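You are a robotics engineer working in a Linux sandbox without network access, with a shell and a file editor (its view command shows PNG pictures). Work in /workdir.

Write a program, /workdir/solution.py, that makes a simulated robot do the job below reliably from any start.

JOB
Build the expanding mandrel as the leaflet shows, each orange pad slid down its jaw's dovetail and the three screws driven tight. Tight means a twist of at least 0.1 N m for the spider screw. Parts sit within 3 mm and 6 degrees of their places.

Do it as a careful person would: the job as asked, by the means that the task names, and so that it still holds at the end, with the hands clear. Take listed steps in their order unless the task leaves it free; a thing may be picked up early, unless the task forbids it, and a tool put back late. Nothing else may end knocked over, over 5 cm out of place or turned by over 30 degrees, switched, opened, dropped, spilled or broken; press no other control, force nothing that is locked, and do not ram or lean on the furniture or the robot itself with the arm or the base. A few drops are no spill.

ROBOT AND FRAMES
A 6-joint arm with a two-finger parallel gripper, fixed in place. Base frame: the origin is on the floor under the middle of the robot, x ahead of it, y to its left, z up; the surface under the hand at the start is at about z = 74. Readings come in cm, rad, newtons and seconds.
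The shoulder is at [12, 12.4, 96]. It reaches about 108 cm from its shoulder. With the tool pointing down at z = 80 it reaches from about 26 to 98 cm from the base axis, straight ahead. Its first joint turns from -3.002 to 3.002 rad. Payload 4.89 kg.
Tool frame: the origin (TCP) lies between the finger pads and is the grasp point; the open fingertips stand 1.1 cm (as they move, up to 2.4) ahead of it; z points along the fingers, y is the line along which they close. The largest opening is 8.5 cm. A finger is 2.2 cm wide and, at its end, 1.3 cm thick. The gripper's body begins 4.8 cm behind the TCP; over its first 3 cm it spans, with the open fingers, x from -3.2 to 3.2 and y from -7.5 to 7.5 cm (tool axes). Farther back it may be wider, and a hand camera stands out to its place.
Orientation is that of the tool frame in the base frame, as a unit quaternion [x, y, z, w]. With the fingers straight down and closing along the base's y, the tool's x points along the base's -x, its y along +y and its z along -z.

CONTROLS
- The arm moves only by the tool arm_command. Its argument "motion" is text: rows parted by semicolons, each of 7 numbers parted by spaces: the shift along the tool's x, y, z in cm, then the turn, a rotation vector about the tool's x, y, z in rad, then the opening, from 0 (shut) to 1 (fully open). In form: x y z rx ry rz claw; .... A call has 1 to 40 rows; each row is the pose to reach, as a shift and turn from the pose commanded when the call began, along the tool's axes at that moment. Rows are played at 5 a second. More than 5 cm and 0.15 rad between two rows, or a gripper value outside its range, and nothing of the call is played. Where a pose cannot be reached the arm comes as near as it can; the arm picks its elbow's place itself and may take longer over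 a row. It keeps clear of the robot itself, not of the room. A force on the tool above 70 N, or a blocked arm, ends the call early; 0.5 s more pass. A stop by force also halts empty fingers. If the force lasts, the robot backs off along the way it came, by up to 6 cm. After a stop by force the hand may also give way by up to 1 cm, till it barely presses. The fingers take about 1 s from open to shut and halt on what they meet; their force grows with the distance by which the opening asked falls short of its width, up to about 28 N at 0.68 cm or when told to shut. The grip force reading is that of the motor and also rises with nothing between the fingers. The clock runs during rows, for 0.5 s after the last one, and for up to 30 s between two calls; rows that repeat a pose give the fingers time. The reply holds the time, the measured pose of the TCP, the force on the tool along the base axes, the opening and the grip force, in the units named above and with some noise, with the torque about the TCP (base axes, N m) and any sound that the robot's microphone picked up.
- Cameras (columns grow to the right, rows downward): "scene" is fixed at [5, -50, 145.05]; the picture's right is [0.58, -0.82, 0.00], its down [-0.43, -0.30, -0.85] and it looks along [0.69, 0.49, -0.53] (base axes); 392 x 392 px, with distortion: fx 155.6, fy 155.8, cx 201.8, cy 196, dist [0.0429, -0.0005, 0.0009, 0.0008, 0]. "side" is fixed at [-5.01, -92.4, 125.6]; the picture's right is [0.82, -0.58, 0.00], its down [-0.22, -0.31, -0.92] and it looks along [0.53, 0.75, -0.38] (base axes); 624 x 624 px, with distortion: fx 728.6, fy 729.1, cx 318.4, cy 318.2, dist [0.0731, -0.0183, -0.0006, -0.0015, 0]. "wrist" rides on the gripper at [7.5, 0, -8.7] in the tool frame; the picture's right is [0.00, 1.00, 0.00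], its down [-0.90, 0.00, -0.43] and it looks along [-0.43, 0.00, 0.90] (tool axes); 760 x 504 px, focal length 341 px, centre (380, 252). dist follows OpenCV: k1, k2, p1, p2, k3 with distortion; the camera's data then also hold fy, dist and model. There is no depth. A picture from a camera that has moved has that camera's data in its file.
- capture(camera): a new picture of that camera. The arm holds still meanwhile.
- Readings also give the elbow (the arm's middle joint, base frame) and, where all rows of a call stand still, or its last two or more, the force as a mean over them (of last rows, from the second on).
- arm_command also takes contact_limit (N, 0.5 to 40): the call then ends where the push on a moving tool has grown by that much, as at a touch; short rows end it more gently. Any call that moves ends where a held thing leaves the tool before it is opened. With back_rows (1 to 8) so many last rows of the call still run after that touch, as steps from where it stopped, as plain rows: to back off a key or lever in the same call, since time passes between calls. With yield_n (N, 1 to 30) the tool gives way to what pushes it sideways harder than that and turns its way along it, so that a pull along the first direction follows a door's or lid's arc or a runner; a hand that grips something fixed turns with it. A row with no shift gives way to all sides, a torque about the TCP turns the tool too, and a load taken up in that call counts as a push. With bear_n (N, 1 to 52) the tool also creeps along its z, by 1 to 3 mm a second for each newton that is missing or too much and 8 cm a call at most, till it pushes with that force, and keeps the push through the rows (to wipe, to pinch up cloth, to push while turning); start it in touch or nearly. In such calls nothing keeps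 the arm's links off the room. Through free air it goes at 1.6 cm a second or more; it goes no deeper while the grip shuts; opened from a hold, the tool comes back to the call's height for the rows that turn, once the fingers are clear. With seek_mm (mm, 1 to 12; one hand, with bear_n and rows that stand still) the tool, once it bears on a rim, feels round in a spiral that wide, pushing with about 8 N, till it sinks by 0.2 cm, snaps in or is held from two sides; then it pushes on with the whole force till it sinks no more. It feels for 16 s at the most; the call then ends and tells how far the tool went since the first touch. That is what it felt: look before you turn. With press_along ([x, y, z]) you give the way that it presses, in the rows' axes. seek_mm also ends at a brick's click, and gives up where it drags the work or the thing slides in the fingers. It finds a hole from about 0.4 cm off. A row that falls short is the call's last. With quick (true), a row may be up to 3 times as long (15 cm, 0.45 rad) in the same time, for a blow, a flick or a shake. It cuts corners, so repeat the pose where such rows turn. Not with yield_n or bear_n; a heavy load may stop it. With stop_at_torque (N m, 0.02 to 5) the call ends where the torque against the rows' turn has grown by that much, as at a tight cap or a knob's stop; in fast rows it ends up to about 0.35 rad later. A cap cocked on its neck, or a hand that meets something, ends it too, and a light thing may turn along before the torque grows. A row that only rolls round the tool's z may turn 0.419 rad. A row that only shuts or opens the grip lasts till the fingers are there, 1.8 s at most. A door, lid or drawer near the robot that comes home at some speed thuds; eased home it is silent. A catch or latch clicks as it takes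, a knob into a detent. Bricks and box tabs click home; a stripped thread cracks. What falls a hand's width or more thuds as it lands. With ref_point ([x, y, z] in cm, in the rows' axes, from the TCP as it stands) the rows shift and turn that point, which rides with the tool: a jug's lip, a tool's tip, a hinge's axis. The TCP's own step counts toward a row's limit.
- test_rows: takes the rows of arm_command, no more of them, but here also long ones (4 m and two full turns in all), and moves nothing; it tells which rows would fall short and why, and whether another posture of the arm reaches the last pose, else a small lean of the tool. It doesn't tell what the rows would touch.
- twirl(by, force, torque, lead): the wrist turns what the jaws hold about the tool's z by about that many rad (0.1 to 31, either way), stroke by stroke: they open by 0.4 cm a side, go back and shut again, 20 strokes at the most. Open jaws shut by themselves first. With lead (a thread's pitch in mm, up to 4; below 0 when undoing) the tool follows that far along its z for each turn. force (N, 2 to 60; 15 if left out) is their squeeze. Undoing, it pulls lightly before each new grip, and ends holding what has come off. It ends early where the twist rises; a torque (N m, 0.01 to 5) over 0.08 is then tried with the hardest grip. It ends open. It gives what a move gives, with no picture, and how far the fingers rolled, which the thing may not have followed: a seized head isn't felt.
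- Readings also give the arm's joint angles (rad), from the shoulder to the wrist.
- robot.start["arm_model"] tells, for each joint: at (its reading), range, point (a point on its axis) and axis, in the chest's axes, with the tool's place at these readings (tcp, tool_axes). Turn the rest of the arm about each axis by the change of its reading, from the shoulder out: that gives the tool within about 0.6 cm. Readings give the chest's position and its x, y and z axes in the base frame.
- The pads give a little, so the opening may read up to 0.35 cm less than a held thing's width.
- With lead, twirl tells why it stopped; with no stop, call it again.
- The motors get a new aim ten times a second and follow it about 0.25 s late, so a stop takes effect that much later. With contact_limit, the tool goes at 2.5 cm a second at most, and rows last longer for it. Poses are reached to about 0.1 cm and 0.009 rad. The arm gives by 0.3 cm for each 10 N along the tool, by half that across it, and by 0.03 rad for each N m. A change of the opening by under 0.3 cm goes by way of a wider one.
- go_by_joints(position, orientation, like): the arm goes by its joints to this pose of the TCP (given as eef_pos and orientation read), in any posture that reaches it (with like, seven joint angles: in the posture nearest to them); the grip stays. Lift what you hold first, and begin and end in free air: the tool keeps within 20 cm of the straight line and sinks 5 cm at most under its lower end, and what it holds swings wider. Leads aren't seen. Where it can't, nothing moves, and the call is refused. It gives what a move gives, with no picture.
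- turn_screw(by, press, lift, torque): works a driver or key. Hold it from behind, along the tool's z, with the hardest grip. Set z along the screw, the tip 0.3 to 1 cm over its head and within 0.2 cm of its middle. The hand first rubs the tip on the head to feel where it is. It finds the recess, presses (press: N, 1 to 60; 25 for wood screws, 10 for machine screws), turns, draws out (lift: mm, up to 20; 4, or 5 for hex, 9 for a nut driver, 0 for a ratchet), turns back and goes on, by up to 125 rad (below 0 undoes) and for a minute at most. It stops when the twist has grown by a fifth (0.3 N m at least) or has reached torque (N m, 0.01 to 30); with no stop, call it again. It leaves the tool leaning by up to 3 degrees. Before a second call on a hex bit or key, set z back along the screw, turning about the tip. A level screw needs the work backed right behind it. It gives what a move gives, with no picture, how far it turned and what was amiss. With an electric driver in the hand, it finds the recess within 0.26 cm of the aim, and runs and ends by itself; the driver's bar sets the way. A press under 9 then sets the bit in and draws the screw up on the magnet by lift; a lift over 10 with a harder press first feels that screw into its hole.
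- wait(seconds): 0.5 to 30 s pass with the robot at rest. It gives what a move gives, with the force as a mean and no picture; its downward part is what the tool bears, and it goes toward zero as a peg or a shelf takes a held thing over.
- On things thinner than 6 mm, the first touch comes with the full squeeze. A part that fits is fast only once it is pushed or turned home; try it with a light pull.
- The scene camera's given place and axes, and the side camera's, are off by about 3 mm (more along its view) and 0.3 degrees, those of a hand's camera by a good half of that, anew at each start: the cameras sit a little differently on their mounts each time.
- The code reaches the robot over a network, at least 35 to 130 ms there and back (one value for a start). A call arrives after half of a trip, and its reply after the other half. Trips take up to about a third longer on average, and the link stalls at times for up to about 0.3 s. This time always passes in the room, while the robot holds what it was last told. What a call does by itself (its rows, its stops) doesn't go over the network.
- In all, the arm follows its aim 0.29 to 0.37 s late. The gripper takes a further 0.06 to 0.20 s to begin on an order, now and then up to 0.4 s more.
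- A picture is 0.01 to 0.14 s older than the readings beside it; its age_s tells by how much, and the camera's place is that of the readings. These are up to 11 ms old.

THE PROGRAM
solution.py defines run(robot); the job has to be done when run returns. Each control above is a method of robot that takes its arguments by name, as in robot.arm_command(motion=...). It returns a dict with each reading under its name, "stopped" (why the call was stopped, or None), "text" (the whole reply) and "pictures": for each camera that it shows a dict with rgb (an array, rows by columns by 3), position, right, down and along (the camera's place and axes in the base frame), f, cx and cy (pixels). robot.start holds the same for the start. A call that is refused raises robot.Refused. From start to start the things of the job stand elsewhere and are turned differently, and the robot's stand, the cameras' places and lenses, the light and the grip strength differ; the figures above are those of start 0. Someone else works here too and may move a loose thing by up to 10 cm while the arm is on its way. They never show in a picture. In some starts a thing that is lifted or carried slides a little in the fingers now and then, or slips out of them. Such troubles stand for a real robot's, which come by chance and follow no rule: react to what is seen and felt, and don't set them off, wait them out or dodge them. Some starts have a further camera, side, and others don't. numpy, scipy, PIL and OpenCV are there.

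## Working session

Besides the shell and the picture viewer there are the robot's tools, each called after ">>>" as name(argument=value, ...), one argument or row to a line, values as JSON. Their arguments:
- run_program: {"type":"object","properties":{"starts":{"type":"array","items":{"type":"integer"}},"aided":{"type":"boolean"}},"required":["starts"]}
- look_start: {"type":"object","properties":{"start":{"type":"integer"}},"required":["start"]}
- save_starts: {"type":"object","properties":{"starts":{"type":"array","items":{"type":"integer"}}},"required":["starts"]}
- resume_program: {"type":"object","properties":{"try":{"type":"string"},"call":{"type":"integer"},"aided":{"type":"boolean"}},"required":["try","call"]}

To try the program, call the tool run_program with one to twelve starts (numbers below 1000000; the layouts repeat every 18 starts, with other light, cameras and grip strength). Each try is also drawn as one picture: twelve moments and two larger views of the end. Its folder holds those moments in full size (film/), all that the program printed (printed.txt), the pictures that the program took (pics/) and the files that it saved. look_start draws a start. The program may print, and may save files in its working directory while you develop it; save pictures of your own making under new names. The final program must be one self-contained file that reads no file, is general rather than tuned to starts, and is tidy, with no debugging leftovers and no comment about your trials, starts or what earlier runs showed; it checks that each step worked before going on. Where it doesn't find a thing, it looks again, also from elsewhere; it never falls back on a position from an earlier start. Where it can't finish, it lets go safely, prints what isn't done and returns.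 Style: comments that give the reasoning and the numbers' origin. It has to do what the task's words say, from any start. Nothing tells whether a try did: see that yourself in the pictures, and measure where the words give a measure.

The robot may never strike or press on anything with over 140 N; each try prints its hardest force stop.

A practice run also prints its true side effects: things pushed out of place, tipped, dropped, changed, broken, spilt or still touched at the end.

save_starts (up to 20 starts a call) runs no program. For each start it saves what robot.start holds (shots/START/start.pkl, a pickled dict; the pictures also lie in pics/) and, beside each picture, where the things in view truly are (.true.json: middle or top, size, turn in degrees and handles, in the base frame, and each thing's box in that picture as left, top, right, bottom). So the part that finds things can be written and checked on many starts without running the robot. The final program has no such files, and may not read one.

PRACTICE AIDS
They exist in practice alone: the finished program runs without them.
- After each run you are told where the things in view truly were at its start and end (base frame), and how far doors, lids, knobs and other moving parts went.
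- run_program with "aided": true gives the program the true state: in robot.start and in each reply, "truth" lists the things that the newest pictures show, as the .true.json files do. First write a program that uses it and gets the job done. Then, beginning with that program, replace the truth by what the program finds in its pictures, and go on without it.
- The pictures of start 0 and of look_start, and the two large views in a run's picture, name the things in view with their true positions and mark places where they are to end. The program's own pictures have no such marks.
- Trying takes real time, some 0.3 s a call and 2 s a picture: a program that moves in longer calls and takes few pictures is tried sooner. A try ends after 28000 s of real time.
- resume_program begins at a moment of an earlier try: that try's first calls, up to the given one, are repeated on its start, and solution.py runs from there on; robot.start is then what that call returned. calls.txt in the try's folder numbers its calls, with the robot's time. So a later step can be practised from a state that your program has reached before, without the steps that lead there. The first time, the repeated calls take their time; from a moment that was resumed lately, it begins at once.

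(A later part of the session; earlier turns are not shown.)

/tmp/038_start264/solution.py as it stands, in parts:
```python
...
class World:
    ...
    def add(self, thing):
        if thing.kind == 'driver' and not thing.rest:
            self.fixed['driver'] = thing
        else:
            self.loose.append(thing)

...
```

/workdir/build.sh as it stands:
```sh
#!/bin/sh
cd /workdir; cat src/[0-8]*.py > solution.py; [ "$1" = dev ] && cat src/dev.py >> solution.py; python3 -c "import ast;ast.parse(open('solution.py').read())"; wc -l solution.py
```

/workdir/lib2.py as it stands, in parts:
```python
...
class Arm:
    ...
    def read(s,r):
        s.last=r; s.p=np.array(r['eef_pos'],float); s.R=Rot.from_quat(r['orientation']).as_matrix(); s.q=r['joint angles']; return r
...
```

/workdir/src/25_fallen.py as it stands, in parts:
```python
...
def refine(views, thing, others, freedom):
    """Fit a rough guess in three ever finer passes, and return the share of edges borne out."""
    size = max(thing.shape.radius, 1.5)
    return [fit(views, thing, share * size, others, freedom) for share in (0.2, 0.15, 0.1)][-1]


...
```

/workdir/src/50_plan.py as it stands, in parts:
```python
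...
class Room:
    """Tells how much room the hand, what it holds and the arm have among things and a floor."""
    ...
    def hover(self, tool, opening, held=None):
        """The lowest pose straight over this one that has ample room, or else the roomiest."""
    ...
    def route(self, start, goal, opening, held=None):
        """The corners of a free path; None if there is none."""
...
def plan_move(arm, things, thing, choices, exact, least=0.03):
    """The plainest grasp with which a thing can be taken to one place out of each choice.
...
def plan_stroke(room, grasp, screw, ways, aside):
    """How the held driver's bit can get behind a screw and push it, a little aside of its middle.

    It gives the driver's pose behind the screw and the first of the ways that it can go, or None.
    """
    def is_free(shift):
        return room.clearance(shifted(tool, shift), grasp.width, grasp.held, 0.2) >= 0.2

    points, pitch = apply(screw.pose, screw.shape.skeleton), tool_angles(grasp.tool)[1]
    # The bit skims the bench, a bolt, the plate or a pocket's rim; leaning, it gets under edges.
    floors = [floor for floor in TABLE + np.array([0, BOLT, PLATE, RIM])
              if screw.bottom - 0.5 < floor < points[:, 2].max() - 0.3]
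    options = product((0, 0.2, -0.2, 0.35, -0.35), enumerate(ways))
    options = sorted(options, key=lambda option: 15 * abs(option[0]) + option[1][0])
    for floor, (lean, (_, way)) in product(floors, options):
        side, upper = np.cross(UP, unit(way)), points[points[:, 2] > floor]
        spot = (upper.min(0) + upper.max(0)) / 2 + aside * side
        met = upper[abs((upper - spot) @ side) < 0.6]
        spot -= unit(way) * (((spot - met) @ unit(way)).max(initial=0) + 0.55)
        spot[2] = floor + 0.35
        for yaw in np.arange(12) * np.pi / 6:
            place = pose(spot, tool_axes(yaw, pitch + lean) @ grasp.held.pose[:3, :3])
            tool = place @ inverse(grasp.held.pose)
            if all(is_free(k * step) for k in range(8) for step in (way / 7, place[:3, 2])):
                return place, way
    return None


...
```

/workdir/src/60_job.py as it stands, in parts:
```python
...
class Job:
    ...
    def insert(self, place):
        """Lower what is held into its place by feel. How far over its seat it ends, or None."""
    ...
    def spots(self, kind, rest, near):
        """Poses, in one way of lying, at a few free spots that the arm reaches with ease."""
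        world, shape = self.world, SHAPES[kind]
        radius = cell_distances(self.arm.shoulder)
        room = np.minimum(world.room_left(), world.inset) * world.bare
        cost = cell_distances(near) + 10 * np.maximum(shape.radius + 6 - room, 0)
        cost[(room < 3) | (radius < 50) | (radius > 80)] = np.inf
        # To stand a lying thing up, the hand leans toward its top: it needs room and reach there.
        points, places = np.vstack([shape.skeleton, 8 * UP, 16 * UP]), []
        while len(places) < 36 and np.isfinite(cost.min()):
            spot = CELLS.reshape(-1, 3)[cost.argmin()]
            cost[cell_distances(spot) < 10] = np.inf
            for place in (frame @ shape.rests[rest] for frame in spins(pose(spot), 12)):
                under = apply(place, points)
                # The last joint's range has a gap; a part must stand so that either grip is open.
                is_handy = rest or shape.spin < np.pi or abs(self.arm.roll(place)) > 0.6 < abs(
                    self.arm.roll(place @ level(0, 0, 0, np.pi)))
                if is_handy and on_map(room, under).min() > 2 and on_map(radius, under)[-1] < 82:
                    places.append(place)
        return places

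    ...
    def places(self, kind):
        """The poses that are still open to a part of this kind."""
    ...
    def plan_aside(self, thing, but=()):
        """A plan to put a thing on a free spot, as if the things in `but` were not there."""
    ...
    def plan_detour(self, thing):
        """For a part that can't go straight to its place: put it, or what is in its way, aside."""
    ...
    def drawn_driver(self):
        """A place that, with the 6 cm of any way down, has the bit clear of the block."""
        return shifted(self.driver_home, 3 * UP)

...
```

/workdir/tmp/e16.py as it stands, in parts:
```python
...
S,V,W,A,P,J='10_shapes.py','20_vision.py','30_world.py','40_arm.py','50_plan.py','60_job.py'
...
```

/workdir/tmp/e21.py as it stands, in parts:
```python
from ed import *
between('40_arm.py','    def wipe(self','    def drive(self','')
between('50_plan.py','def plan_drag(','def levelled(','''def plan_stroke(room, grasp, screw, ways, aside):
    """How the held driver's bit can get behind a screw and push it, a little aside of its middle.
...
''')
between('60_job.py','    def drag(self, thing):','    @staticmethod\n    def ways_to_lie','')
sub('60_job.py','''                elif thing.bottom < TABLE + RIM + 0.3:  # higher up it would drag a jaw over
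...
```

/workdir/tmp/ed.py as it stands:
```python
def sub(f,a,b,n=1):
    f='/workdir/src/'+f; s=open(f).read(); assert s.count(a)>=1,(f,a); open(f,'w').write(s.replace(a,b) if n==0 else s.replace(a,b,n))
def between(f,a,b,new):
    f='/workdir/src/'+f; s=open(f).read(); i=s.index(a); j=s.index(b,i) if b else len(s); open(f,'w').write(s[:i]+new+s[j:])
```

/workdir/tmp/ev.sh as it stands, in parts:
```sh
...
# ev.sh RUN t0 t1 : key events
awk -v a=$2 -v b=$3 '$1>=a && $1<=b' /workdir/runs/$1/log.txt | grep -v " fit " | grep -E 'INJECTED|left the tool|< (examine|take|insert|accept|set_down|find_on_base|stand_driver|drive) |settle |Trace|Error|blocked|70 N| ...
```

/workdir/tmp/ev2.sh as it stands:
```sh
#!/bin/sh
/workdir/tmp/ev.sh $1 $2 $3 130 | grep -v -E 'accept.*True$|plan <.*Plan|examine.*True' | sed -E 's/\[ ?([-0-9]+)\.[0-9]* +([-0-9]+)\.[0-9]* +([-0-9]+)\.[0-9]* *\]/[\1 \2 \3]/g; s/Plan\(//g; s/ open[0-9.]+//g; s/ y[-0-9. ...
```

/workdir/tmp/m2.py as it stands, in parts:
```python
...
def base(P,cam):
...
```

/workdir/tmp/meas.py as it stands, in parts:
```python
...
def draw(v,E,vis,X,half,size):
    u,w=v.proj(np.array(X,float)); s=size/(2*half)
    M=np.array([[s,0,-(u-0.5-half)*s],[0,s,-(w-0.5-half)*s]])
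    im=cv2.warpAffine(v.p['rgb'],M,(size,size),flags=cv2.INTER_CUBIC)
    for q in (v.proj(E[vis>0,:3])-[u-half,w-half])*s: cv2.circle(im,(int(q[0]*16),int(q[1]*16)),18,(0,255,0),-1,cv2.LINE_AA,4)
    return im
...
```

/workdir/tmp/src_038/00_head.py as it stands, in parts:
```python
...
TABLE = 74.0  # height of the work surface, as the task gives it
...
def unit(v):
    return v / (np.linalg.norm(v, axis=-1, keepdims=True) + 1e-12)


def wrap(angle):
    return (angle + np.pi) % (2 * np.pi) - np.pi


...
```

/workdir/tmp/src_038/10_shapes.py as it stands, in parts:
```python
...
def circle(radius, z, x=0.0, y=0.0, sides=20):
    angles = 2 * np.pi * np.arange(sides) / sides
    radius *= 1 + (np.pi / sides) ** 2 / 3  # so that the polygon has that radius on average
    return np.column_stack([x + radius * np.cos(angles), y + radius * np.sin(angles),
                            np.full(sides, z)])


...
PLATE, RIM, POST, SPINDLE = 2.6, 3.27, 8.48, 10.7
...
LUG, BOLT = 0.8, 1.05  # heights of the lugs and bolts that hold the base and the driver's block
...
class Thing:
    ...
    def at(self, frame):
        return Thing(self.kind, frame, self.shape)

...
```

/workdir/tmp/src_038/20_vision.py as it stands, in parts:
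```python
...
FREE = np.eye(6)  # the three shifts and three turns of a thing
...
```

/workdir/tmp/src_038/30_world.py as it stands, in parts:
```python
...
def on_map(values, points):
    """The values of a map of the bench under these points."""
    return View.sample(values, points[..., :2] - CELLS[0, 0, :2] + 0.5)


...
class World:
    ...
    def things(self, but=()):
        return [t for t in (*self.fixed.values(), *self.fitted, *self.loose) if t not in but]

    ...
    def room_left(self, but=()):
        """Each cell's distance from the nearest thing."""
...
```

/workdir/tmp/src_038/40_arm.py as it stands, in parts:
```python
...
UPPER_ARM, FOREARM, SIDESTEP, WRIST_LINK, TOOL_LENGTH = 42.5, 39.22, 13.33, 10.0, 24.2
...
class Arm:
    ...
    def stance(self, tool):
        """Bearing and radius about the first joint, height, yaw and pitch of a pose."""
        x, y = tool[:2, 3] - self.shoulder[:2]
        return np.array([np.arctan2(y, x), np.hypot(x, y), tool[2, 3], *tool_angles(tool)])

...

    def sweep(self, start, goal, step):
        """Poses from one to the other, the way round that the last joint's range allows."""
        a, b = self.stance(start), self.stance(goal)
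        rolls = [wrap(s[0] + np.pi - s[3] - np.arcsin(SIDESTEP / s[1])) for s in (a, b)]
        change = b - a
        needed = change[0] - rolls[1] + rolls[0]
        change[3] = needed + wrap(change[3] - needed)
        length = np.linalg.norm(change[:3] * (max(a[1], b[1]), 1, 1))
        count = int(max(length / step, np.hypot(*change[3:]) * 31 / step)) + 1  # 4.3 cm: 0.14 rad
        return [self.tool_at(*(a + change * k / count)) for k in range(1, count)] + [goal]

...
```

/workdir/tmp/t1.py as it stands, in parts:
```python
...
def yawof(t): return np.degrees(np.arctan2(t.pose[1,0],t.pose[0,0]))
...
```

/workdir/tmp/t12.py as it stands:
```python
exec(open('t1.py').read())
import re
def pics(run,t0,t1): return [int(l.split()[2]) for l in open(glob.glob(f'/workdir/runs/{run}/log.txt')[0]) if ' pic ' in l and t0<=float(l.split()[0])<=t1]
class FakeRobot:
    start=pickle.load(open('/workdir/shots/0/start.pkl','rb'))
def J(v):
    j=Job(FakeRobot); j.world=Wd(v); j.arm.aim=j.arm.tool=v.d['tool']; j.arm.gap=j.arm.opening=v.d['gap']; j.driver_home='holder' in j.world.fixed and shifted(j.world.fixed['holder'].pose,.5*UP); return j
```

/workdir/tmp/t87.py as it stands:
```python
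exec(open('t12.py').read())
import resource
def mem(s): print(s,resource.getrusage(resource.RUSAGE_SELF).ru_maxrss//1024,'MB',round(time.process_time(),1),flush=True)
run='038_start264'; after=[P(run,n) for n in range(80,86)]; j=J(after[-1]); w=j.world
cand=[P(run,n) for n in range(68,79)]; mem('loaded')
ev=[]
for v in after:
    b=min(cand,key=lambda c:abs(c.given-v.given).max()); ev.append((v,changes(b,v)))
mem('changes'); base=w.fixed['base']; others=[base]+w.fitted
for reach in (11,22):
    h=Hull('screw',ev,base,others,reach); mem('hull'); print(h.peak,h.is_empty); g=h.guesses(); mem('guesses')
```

```bash
cd /workdir && python3 - <<'E'
import sys; sys.path.insert(0,'tmp')
from ed import *
between('60_job.py',"                # The last joint's range has a gap","                if is_handy","""                # The last joint's range has a gap, and a pocket may call for either way round.
                is_handy = rest or abs(np.sin(self.arm.roll(place))) > 0.45
""")
sub('40_arm.py',"""    def sweep(self, start, goal, step):""",'''    def roll(self, tool):
        """The last joint's angle for a pose that points down."""
        bearing, radius, _, yaw, _ = self.stance(tool)
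        return wrap(bearing + np.pi - yaw - np.arcsin(SIDESTEP / radius))

    def sweep(self, start, goal, step):''')
sub('40_arm.py',"""        rolls = [wrap(s[0] + np.pi - s[3] - np.arcsin(SIDESTEP / s[1])) for s in (a, b)]
        change = b - a
        needed = change[0] - rolls[1] + rolls[0]
""","""        change = b - a
        needed = change[0] - self.roll(goal) + self.roll(start)
""")
sub('50_plan.py',"""    floors = [floor for floor in TABLE + np.array([0, BOLT, PLATE, RIM])
              if screw.bottom - 0.5 < floor < points[:, 2].max() - 0.3]
    options = product((0, 0.2, -0.2, 0.35, -0.35), enumerate(ways))
""","""    floors = [floor for floor in TABLE + np.array([0, BOLT, PLATE, RIM])
              if screw.bottom - 0.5 < floor < points[:, 2].max() - 0.3] or [screw.bottom]
    options = product((0, 0.2, -0.2, 0.4, -0.4, 0.65, -0.65), enumerate(ways))
""")
sub('50_plan.py',"    for floor, (lean, (_, way)) in product(floors, options):","    for floor, (lean, (_, way)) in product(floors, options):")
E
./build.sh dev; cd tmp; python3 t87.py | head -4; cat > t88.py <<'E'
exec(open('t12.py').read())
run='038_start258'; v=P(run,pics(run,1290,1300)[-1]); j=J(v); w=j.world
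jaw=[t for t in w.loose if t.kind=='jaw'][0]; p=j.plan_aside(jaw); print(p.places[0][:3,3],yawof(jaw.at(p.places[0]))); jaw.pose=p.places[0]
print(plan_move(j.arm,w.things(),jaw,[j.places('jaw')],True) is not None)
run='038_start266'; v=P(run,pics(run,590,612)[-1]); j=J(v); w=j.world; jaw=[t for t in w.loose if t.kind=='jaw'][0]
for jaw.tries in range(1,6): p=j.plan_detour(jaw) if 0 else j.plan_aside(jaw); print(jaw.tries,p is not None, p and Room(j.arm,w.things(),TABLE+4.3).route(j.arm.aim,j.hover(p.grasp.tool),p.grasp.opening) is not None)
run='038_start261'
for t0,t1 in ((1310,1329),(1490,1507),(1680,1692)):
    v=P(run,pics(run,t0,t1)[-1]); j=J(v); w=j.world; base=w.fixed['base']; s=w.fixed.pop('screw'); driver=w.fixed['driver']
    views=[P(run,n) for n in pics(run,t0-20,t1)[-3:]]; refine(views,s,[base]+w.fitted,FREE)
    plan=plan_move(j.arm,w.things(),driver,[[j.drawn_driver()]],True); room=Room(j.arm,w.things([driver])); r=np.linalg.norm((s.middle-base.middle)[:2])
    ways=circle(1,0,sides=24); rm=np.minimum(w.room_left([s]),w.inset); t=time.time()
    ways=ways[np.argsort(-sum(on_map(rm,s.middle+f*ways) for f in (3,6)))][:10]*3.5
    D=[plan_stroke(room,plan.grasp,s,ways,x) for x in (0,.7,-.7)]
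    print(s.middle,f"r{r:.1f}",' '.join('%.0f/%.0f'%(np.degrees(np.arccos(min(1,d[0][2,2]))),np.degrees(np.arccos(min(1,unit(d[1])@unit((s.middle-base.middle)*(1,1,0)))))) if d else '--' for d in D),round(time.time()-t))
E
python3 t88.py
```

```text
2441 solution.py
loaded 326 MB 4.0
changes 355 MB 5.1
hull 476 MB 19.1
[52.842 11.816 83.6  ] False
[76.  7. 74.] 29.999999999999996
True
1 False None
2 False None
3 True True
4 True True
5 False None
[61.813 33.472 75.186] r10.4 23/80 0/65 11/55 4
[61.395 33.053 74.142] r10.1 23/83 0/83 -- 6
[62.023 33.622 75.358] r10.4 23/79 0/64 11/56 4
Traceback (most recent call last):
  File "/workdir/tmp/t87.py", line 11, in <module>
    h=Hull('screw',ev,base,others,reach); mem('hull'); print(h.peak,h.is_empty); g=h.guesses(); mem('guesses')
                                          ~~~^^^^^^^^
  File "/workdir/tmp/t87.py", line 3, in mem
    def mem(s): print(s,resource.getrusage(resource.RUSAGE_SELF).ru_maxrss//1024,'MB',round(time.process_time(),1),flush=True)
                ~~~~~^^^^^^^^^^^^^^^^^^^^^^^^^^^^^^^^^^^^^^^^^^^^^^^^^^^^^^^^^^^^^^^^^^^^^^^^^^^^^^^^^^^^^^^^^^^^^^^^^^^^^^^^^
BrokenPipeError: [Errno 32] Broken pipe
Exception ignored on flushing sys.stdout:
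BrokenPipeError: [Errno 32] Broken pipe
```

```bash
cd /workdir && for r in 256 265 267 254 259 262 268; do echo "== $r"; grep -E "left the tool|(examine|take|confirm|press_home|drive|find_recess).*= False|insert.*= None|> rake|> align|find_on_base =|plan <.* None|70 N|blocked" runs/038_start$r/log.txt | sed -E 's/ +/ /g; s/cost[0-9.]+ //; s/ s[0-9]+>/>/g; s/< //; s/goal.*(INJ|the held)/\1/; s/\[[^]]*\] //; s/ y[-0-9.]+//; s/ left the tool.*//; s/ open.*\)/)/; s/ [0-9.]+s$//' | cut -c1-45 | tr '\n' ';' | cut -c1-900; echo; done
```

```text
== 256
 400 plan <pad r0> None; 578 take Plan(pad) = False; 626 plan <pad r0> None; 708 examine <pad r0> = False; 925 stop INJECTED; 976 find_on_base = <screw r0>; 999 take Plan(screw) = False; 999 > rake <screw r0>; 1026 find_on_base = None; 1078 examine <screw r1> = False;

== 265
 381 plan <jaw r0> None; 449 plan <jaw r0> None; 1010 stop INJECTED; 1060 find_on_base = <screw r1>;

== 267
 369 plan <jaw r0> None; 373 plan <jaw r0> None; 483 take Plan(pad) = False; 938 stop INJECTED; 995 find_on_base = <screw r0>; 995 plan <screw r0> None; 995 > rake <screw r0>; 1077 find_on_base = <screw r1>;

== 254
 501 plan <pad r0> None; 786 insert = None; 846 plan <pad r0> None; 1090 stop INJECTED; 1142 find_on_base = <screw r1>; 1177 stop the held thing; 1201 find_on_base = None; 1232 stop the held thing; 1287 find_on_base = <screw r0>; 1287 plan <screw r0> None; 1287 > rake <screw r0>; 1364 find_on_base = <screw r1>; 1364 plan <screw r1> None; 1364 plan <screw r1> None; 1364 > rake <screw r1>; 1438 find_on_base = <screw r1>; 1473 take Plan(screw) = False; 1473 > rake <screw r1>; 1496 find_on_base = None; 1562 plan <screw r1> None; 1579 plan <screw r1> None; 1603 plan <screw r1> None; 1603 plan <screw r1> None; 1693 stop the held thing; 1720 find_on_base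 = None; 1746 plan <screw r1> None; 1746 plan <screw r1> None; 1906 stop the held thing; 1959 find_on_base = <screw r1>; 1959 plan <screw r1> None; 1959 plan <screw r1> None; 1959 > rake <screw r1>; 2003 find_on_base = None;

== 259
 206 plan <jaw r0> None; 307 take Plan(jaw) = False; 313 plan <jaw r0> None; 454 plan <pad r0> None; 697 plan <pad r0> None; 914 stop INJECTED; 970 find_on_base = <screw r1>; 970 plan <screw r1> None; 970 plan <screw r1> None; 970 > rake <screw r1>; 1130 find_on_base = <screw r0>; 1130 plan <screw r0> None; 1130 > rake <screw r0>; 1218 find_on_base = <screw r0>; 1218 plan <screw r0> None; 1218 > rake <screw r0>; 1304 find_on_base = <screw r1>; 1304 plan <screw r1> None; 1304 plan <screw r1> None; 1304 > rake <screw r1>; 1583 plan <screw r1> None; 1603 plan <screw r1> None; 1603 plan <screw r1> None;

== 262
 456 plan <jaw r0> None; 517 plan <jaw r0> None; 1006 > align_spider <spider r0> [ 41.98 -29.; 1086 stop INJECTED; 1144 find_on_base = <screw r0>;

== 268
 205 take Plan(jaw) = False; 987 stop INJECTED; 1036 find_on_base = <screw r1>; 1097 examine <screw r0> = False;
```

```bash
cd /workdir/tmp; cat > t89.py <<'E'
exec(open('t12.py').read())
run='038_start252'; ims=[]
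for t0,t1 in ((1040,1061),(1120,1142),(1210,1230)):
    v=P(run,pics(run,t0,t1)[-1]); j=J(v); w=j.world; base=w.fixed['base']; s=w.fixed.pop('screw'); driver=w.fixed['driver']
    views=[P(run,n) for n in pics(run,t0-20,t1)[-3:]]; refine(views,s,[base]+w.fitted,FREE)
    ims+=[draw(x,[s],s.middle,4,250) for x in views[1:]]
    plan=plan_move(j.arm,w.things(),driver,[[j.drawn_driver()]],True); room=Room(j.arm,w.things([driver])); r=np.linalg.norm((s.middle-base.middle)[:2])
    ways=circle(1,0,sides=24); rm=np.minimum(w.room_left([s]),w.inset); t=time.time()
    ways=ways[np.argsort(-sum(on_map(rm,s.middle+f*ways) for f in (3,6)))][:10]*max(3.5,12.47-r)
    D=[plan_stroke(room,plan.grasp,s,ways,x) for x in (0,.7,-.7)]
    print(s.middle,round(s.bottom,2),f"r{r:.1f}",' '.join('%.0f/%.0f'%(np.degrees(np.arccos(min(1,d[0][2,2]))),np.degrees(np.arccos(min(1,unit(d[1])@unit((s.middle-base.middle)*(1,1,0)))))) if d else '--' for d in D),round(time.time()-t))
cv2.imwrite('a.png',np.vstack([np.hstack(ims[:3]),np.hstack(ims[3:])])[...,::-1])
E
python3 t89.py
```

```text
[ 51.088 -13.128  80.515] 79.57 r3.3 -- -- -- 7
[ 51.169 -13.233  81.156] 80.58 r3.3 -- -- -- 9
[ 51.155 -13.272  80.617] 79.68 r3.2 -- -- -- 6
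```

View /workdir/tmp/a.png

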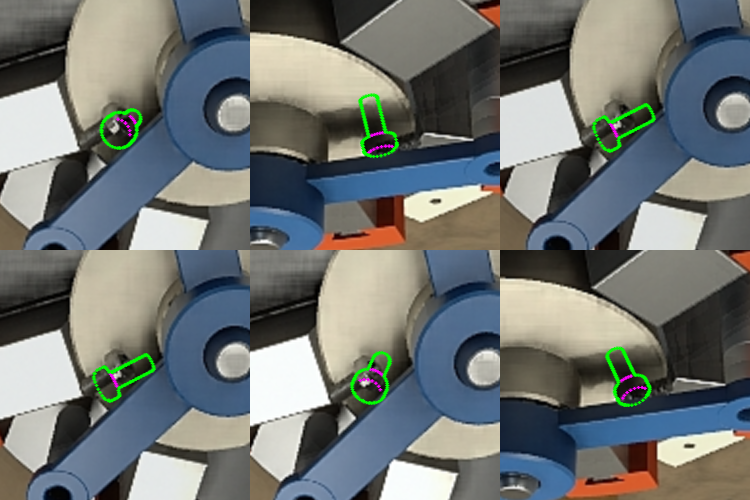

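```bash
cd /workdir && awk 'length>100{print FILENAME": "FNR}' src/[0-8]*.py; ./build.sh; grep -c "_log\|pickle\|INJECT\|open(" solution.py; grep -n "open(" solution.py | head -3; rm -rf tmp/src_039; cp -r src tmp/src_039; cp solution.py tmp/solution_039.py; python3 - <<'E'
import ast,builtins
src=open('/workdir/solution.py').read(); t=ast.parse(src)
defined=set(dir(builtins)); used={}
for n in ast.walk(t):
    if isinstance(n,(ast.FunctionDef,ast.ClassDef)): defined.add(n.name)
    elif isinstance(n,ast.arg): defined.add(n.arg)
    elif isinstance(n,ast.alias): defined.add((n.asname or n.name).split('.')[0])
    elif isinstance(n,ast.ExceptHandler) and n.name: defined.add(n.name)
    elif isinstance(n,ast.Name):
        if isinstance(n.ctx,ast.Store): defined.add(n.id)
        else: used[n.id]=1
    elif isinstance(n,ast.Attribute): used['.'+n.attr]=1
print('undefined',[u for u in used if u[0]!='.' and u not in defined])
print('unused',[n.name for n in ast.walk(t) if isinstance(n,(ast.FunctionDef,ast.ClassDef)) and n.name not in used and '.'+n.name not in used])
E
```

```text
2355 solution.py
0
undefined []
unused ['run']
```

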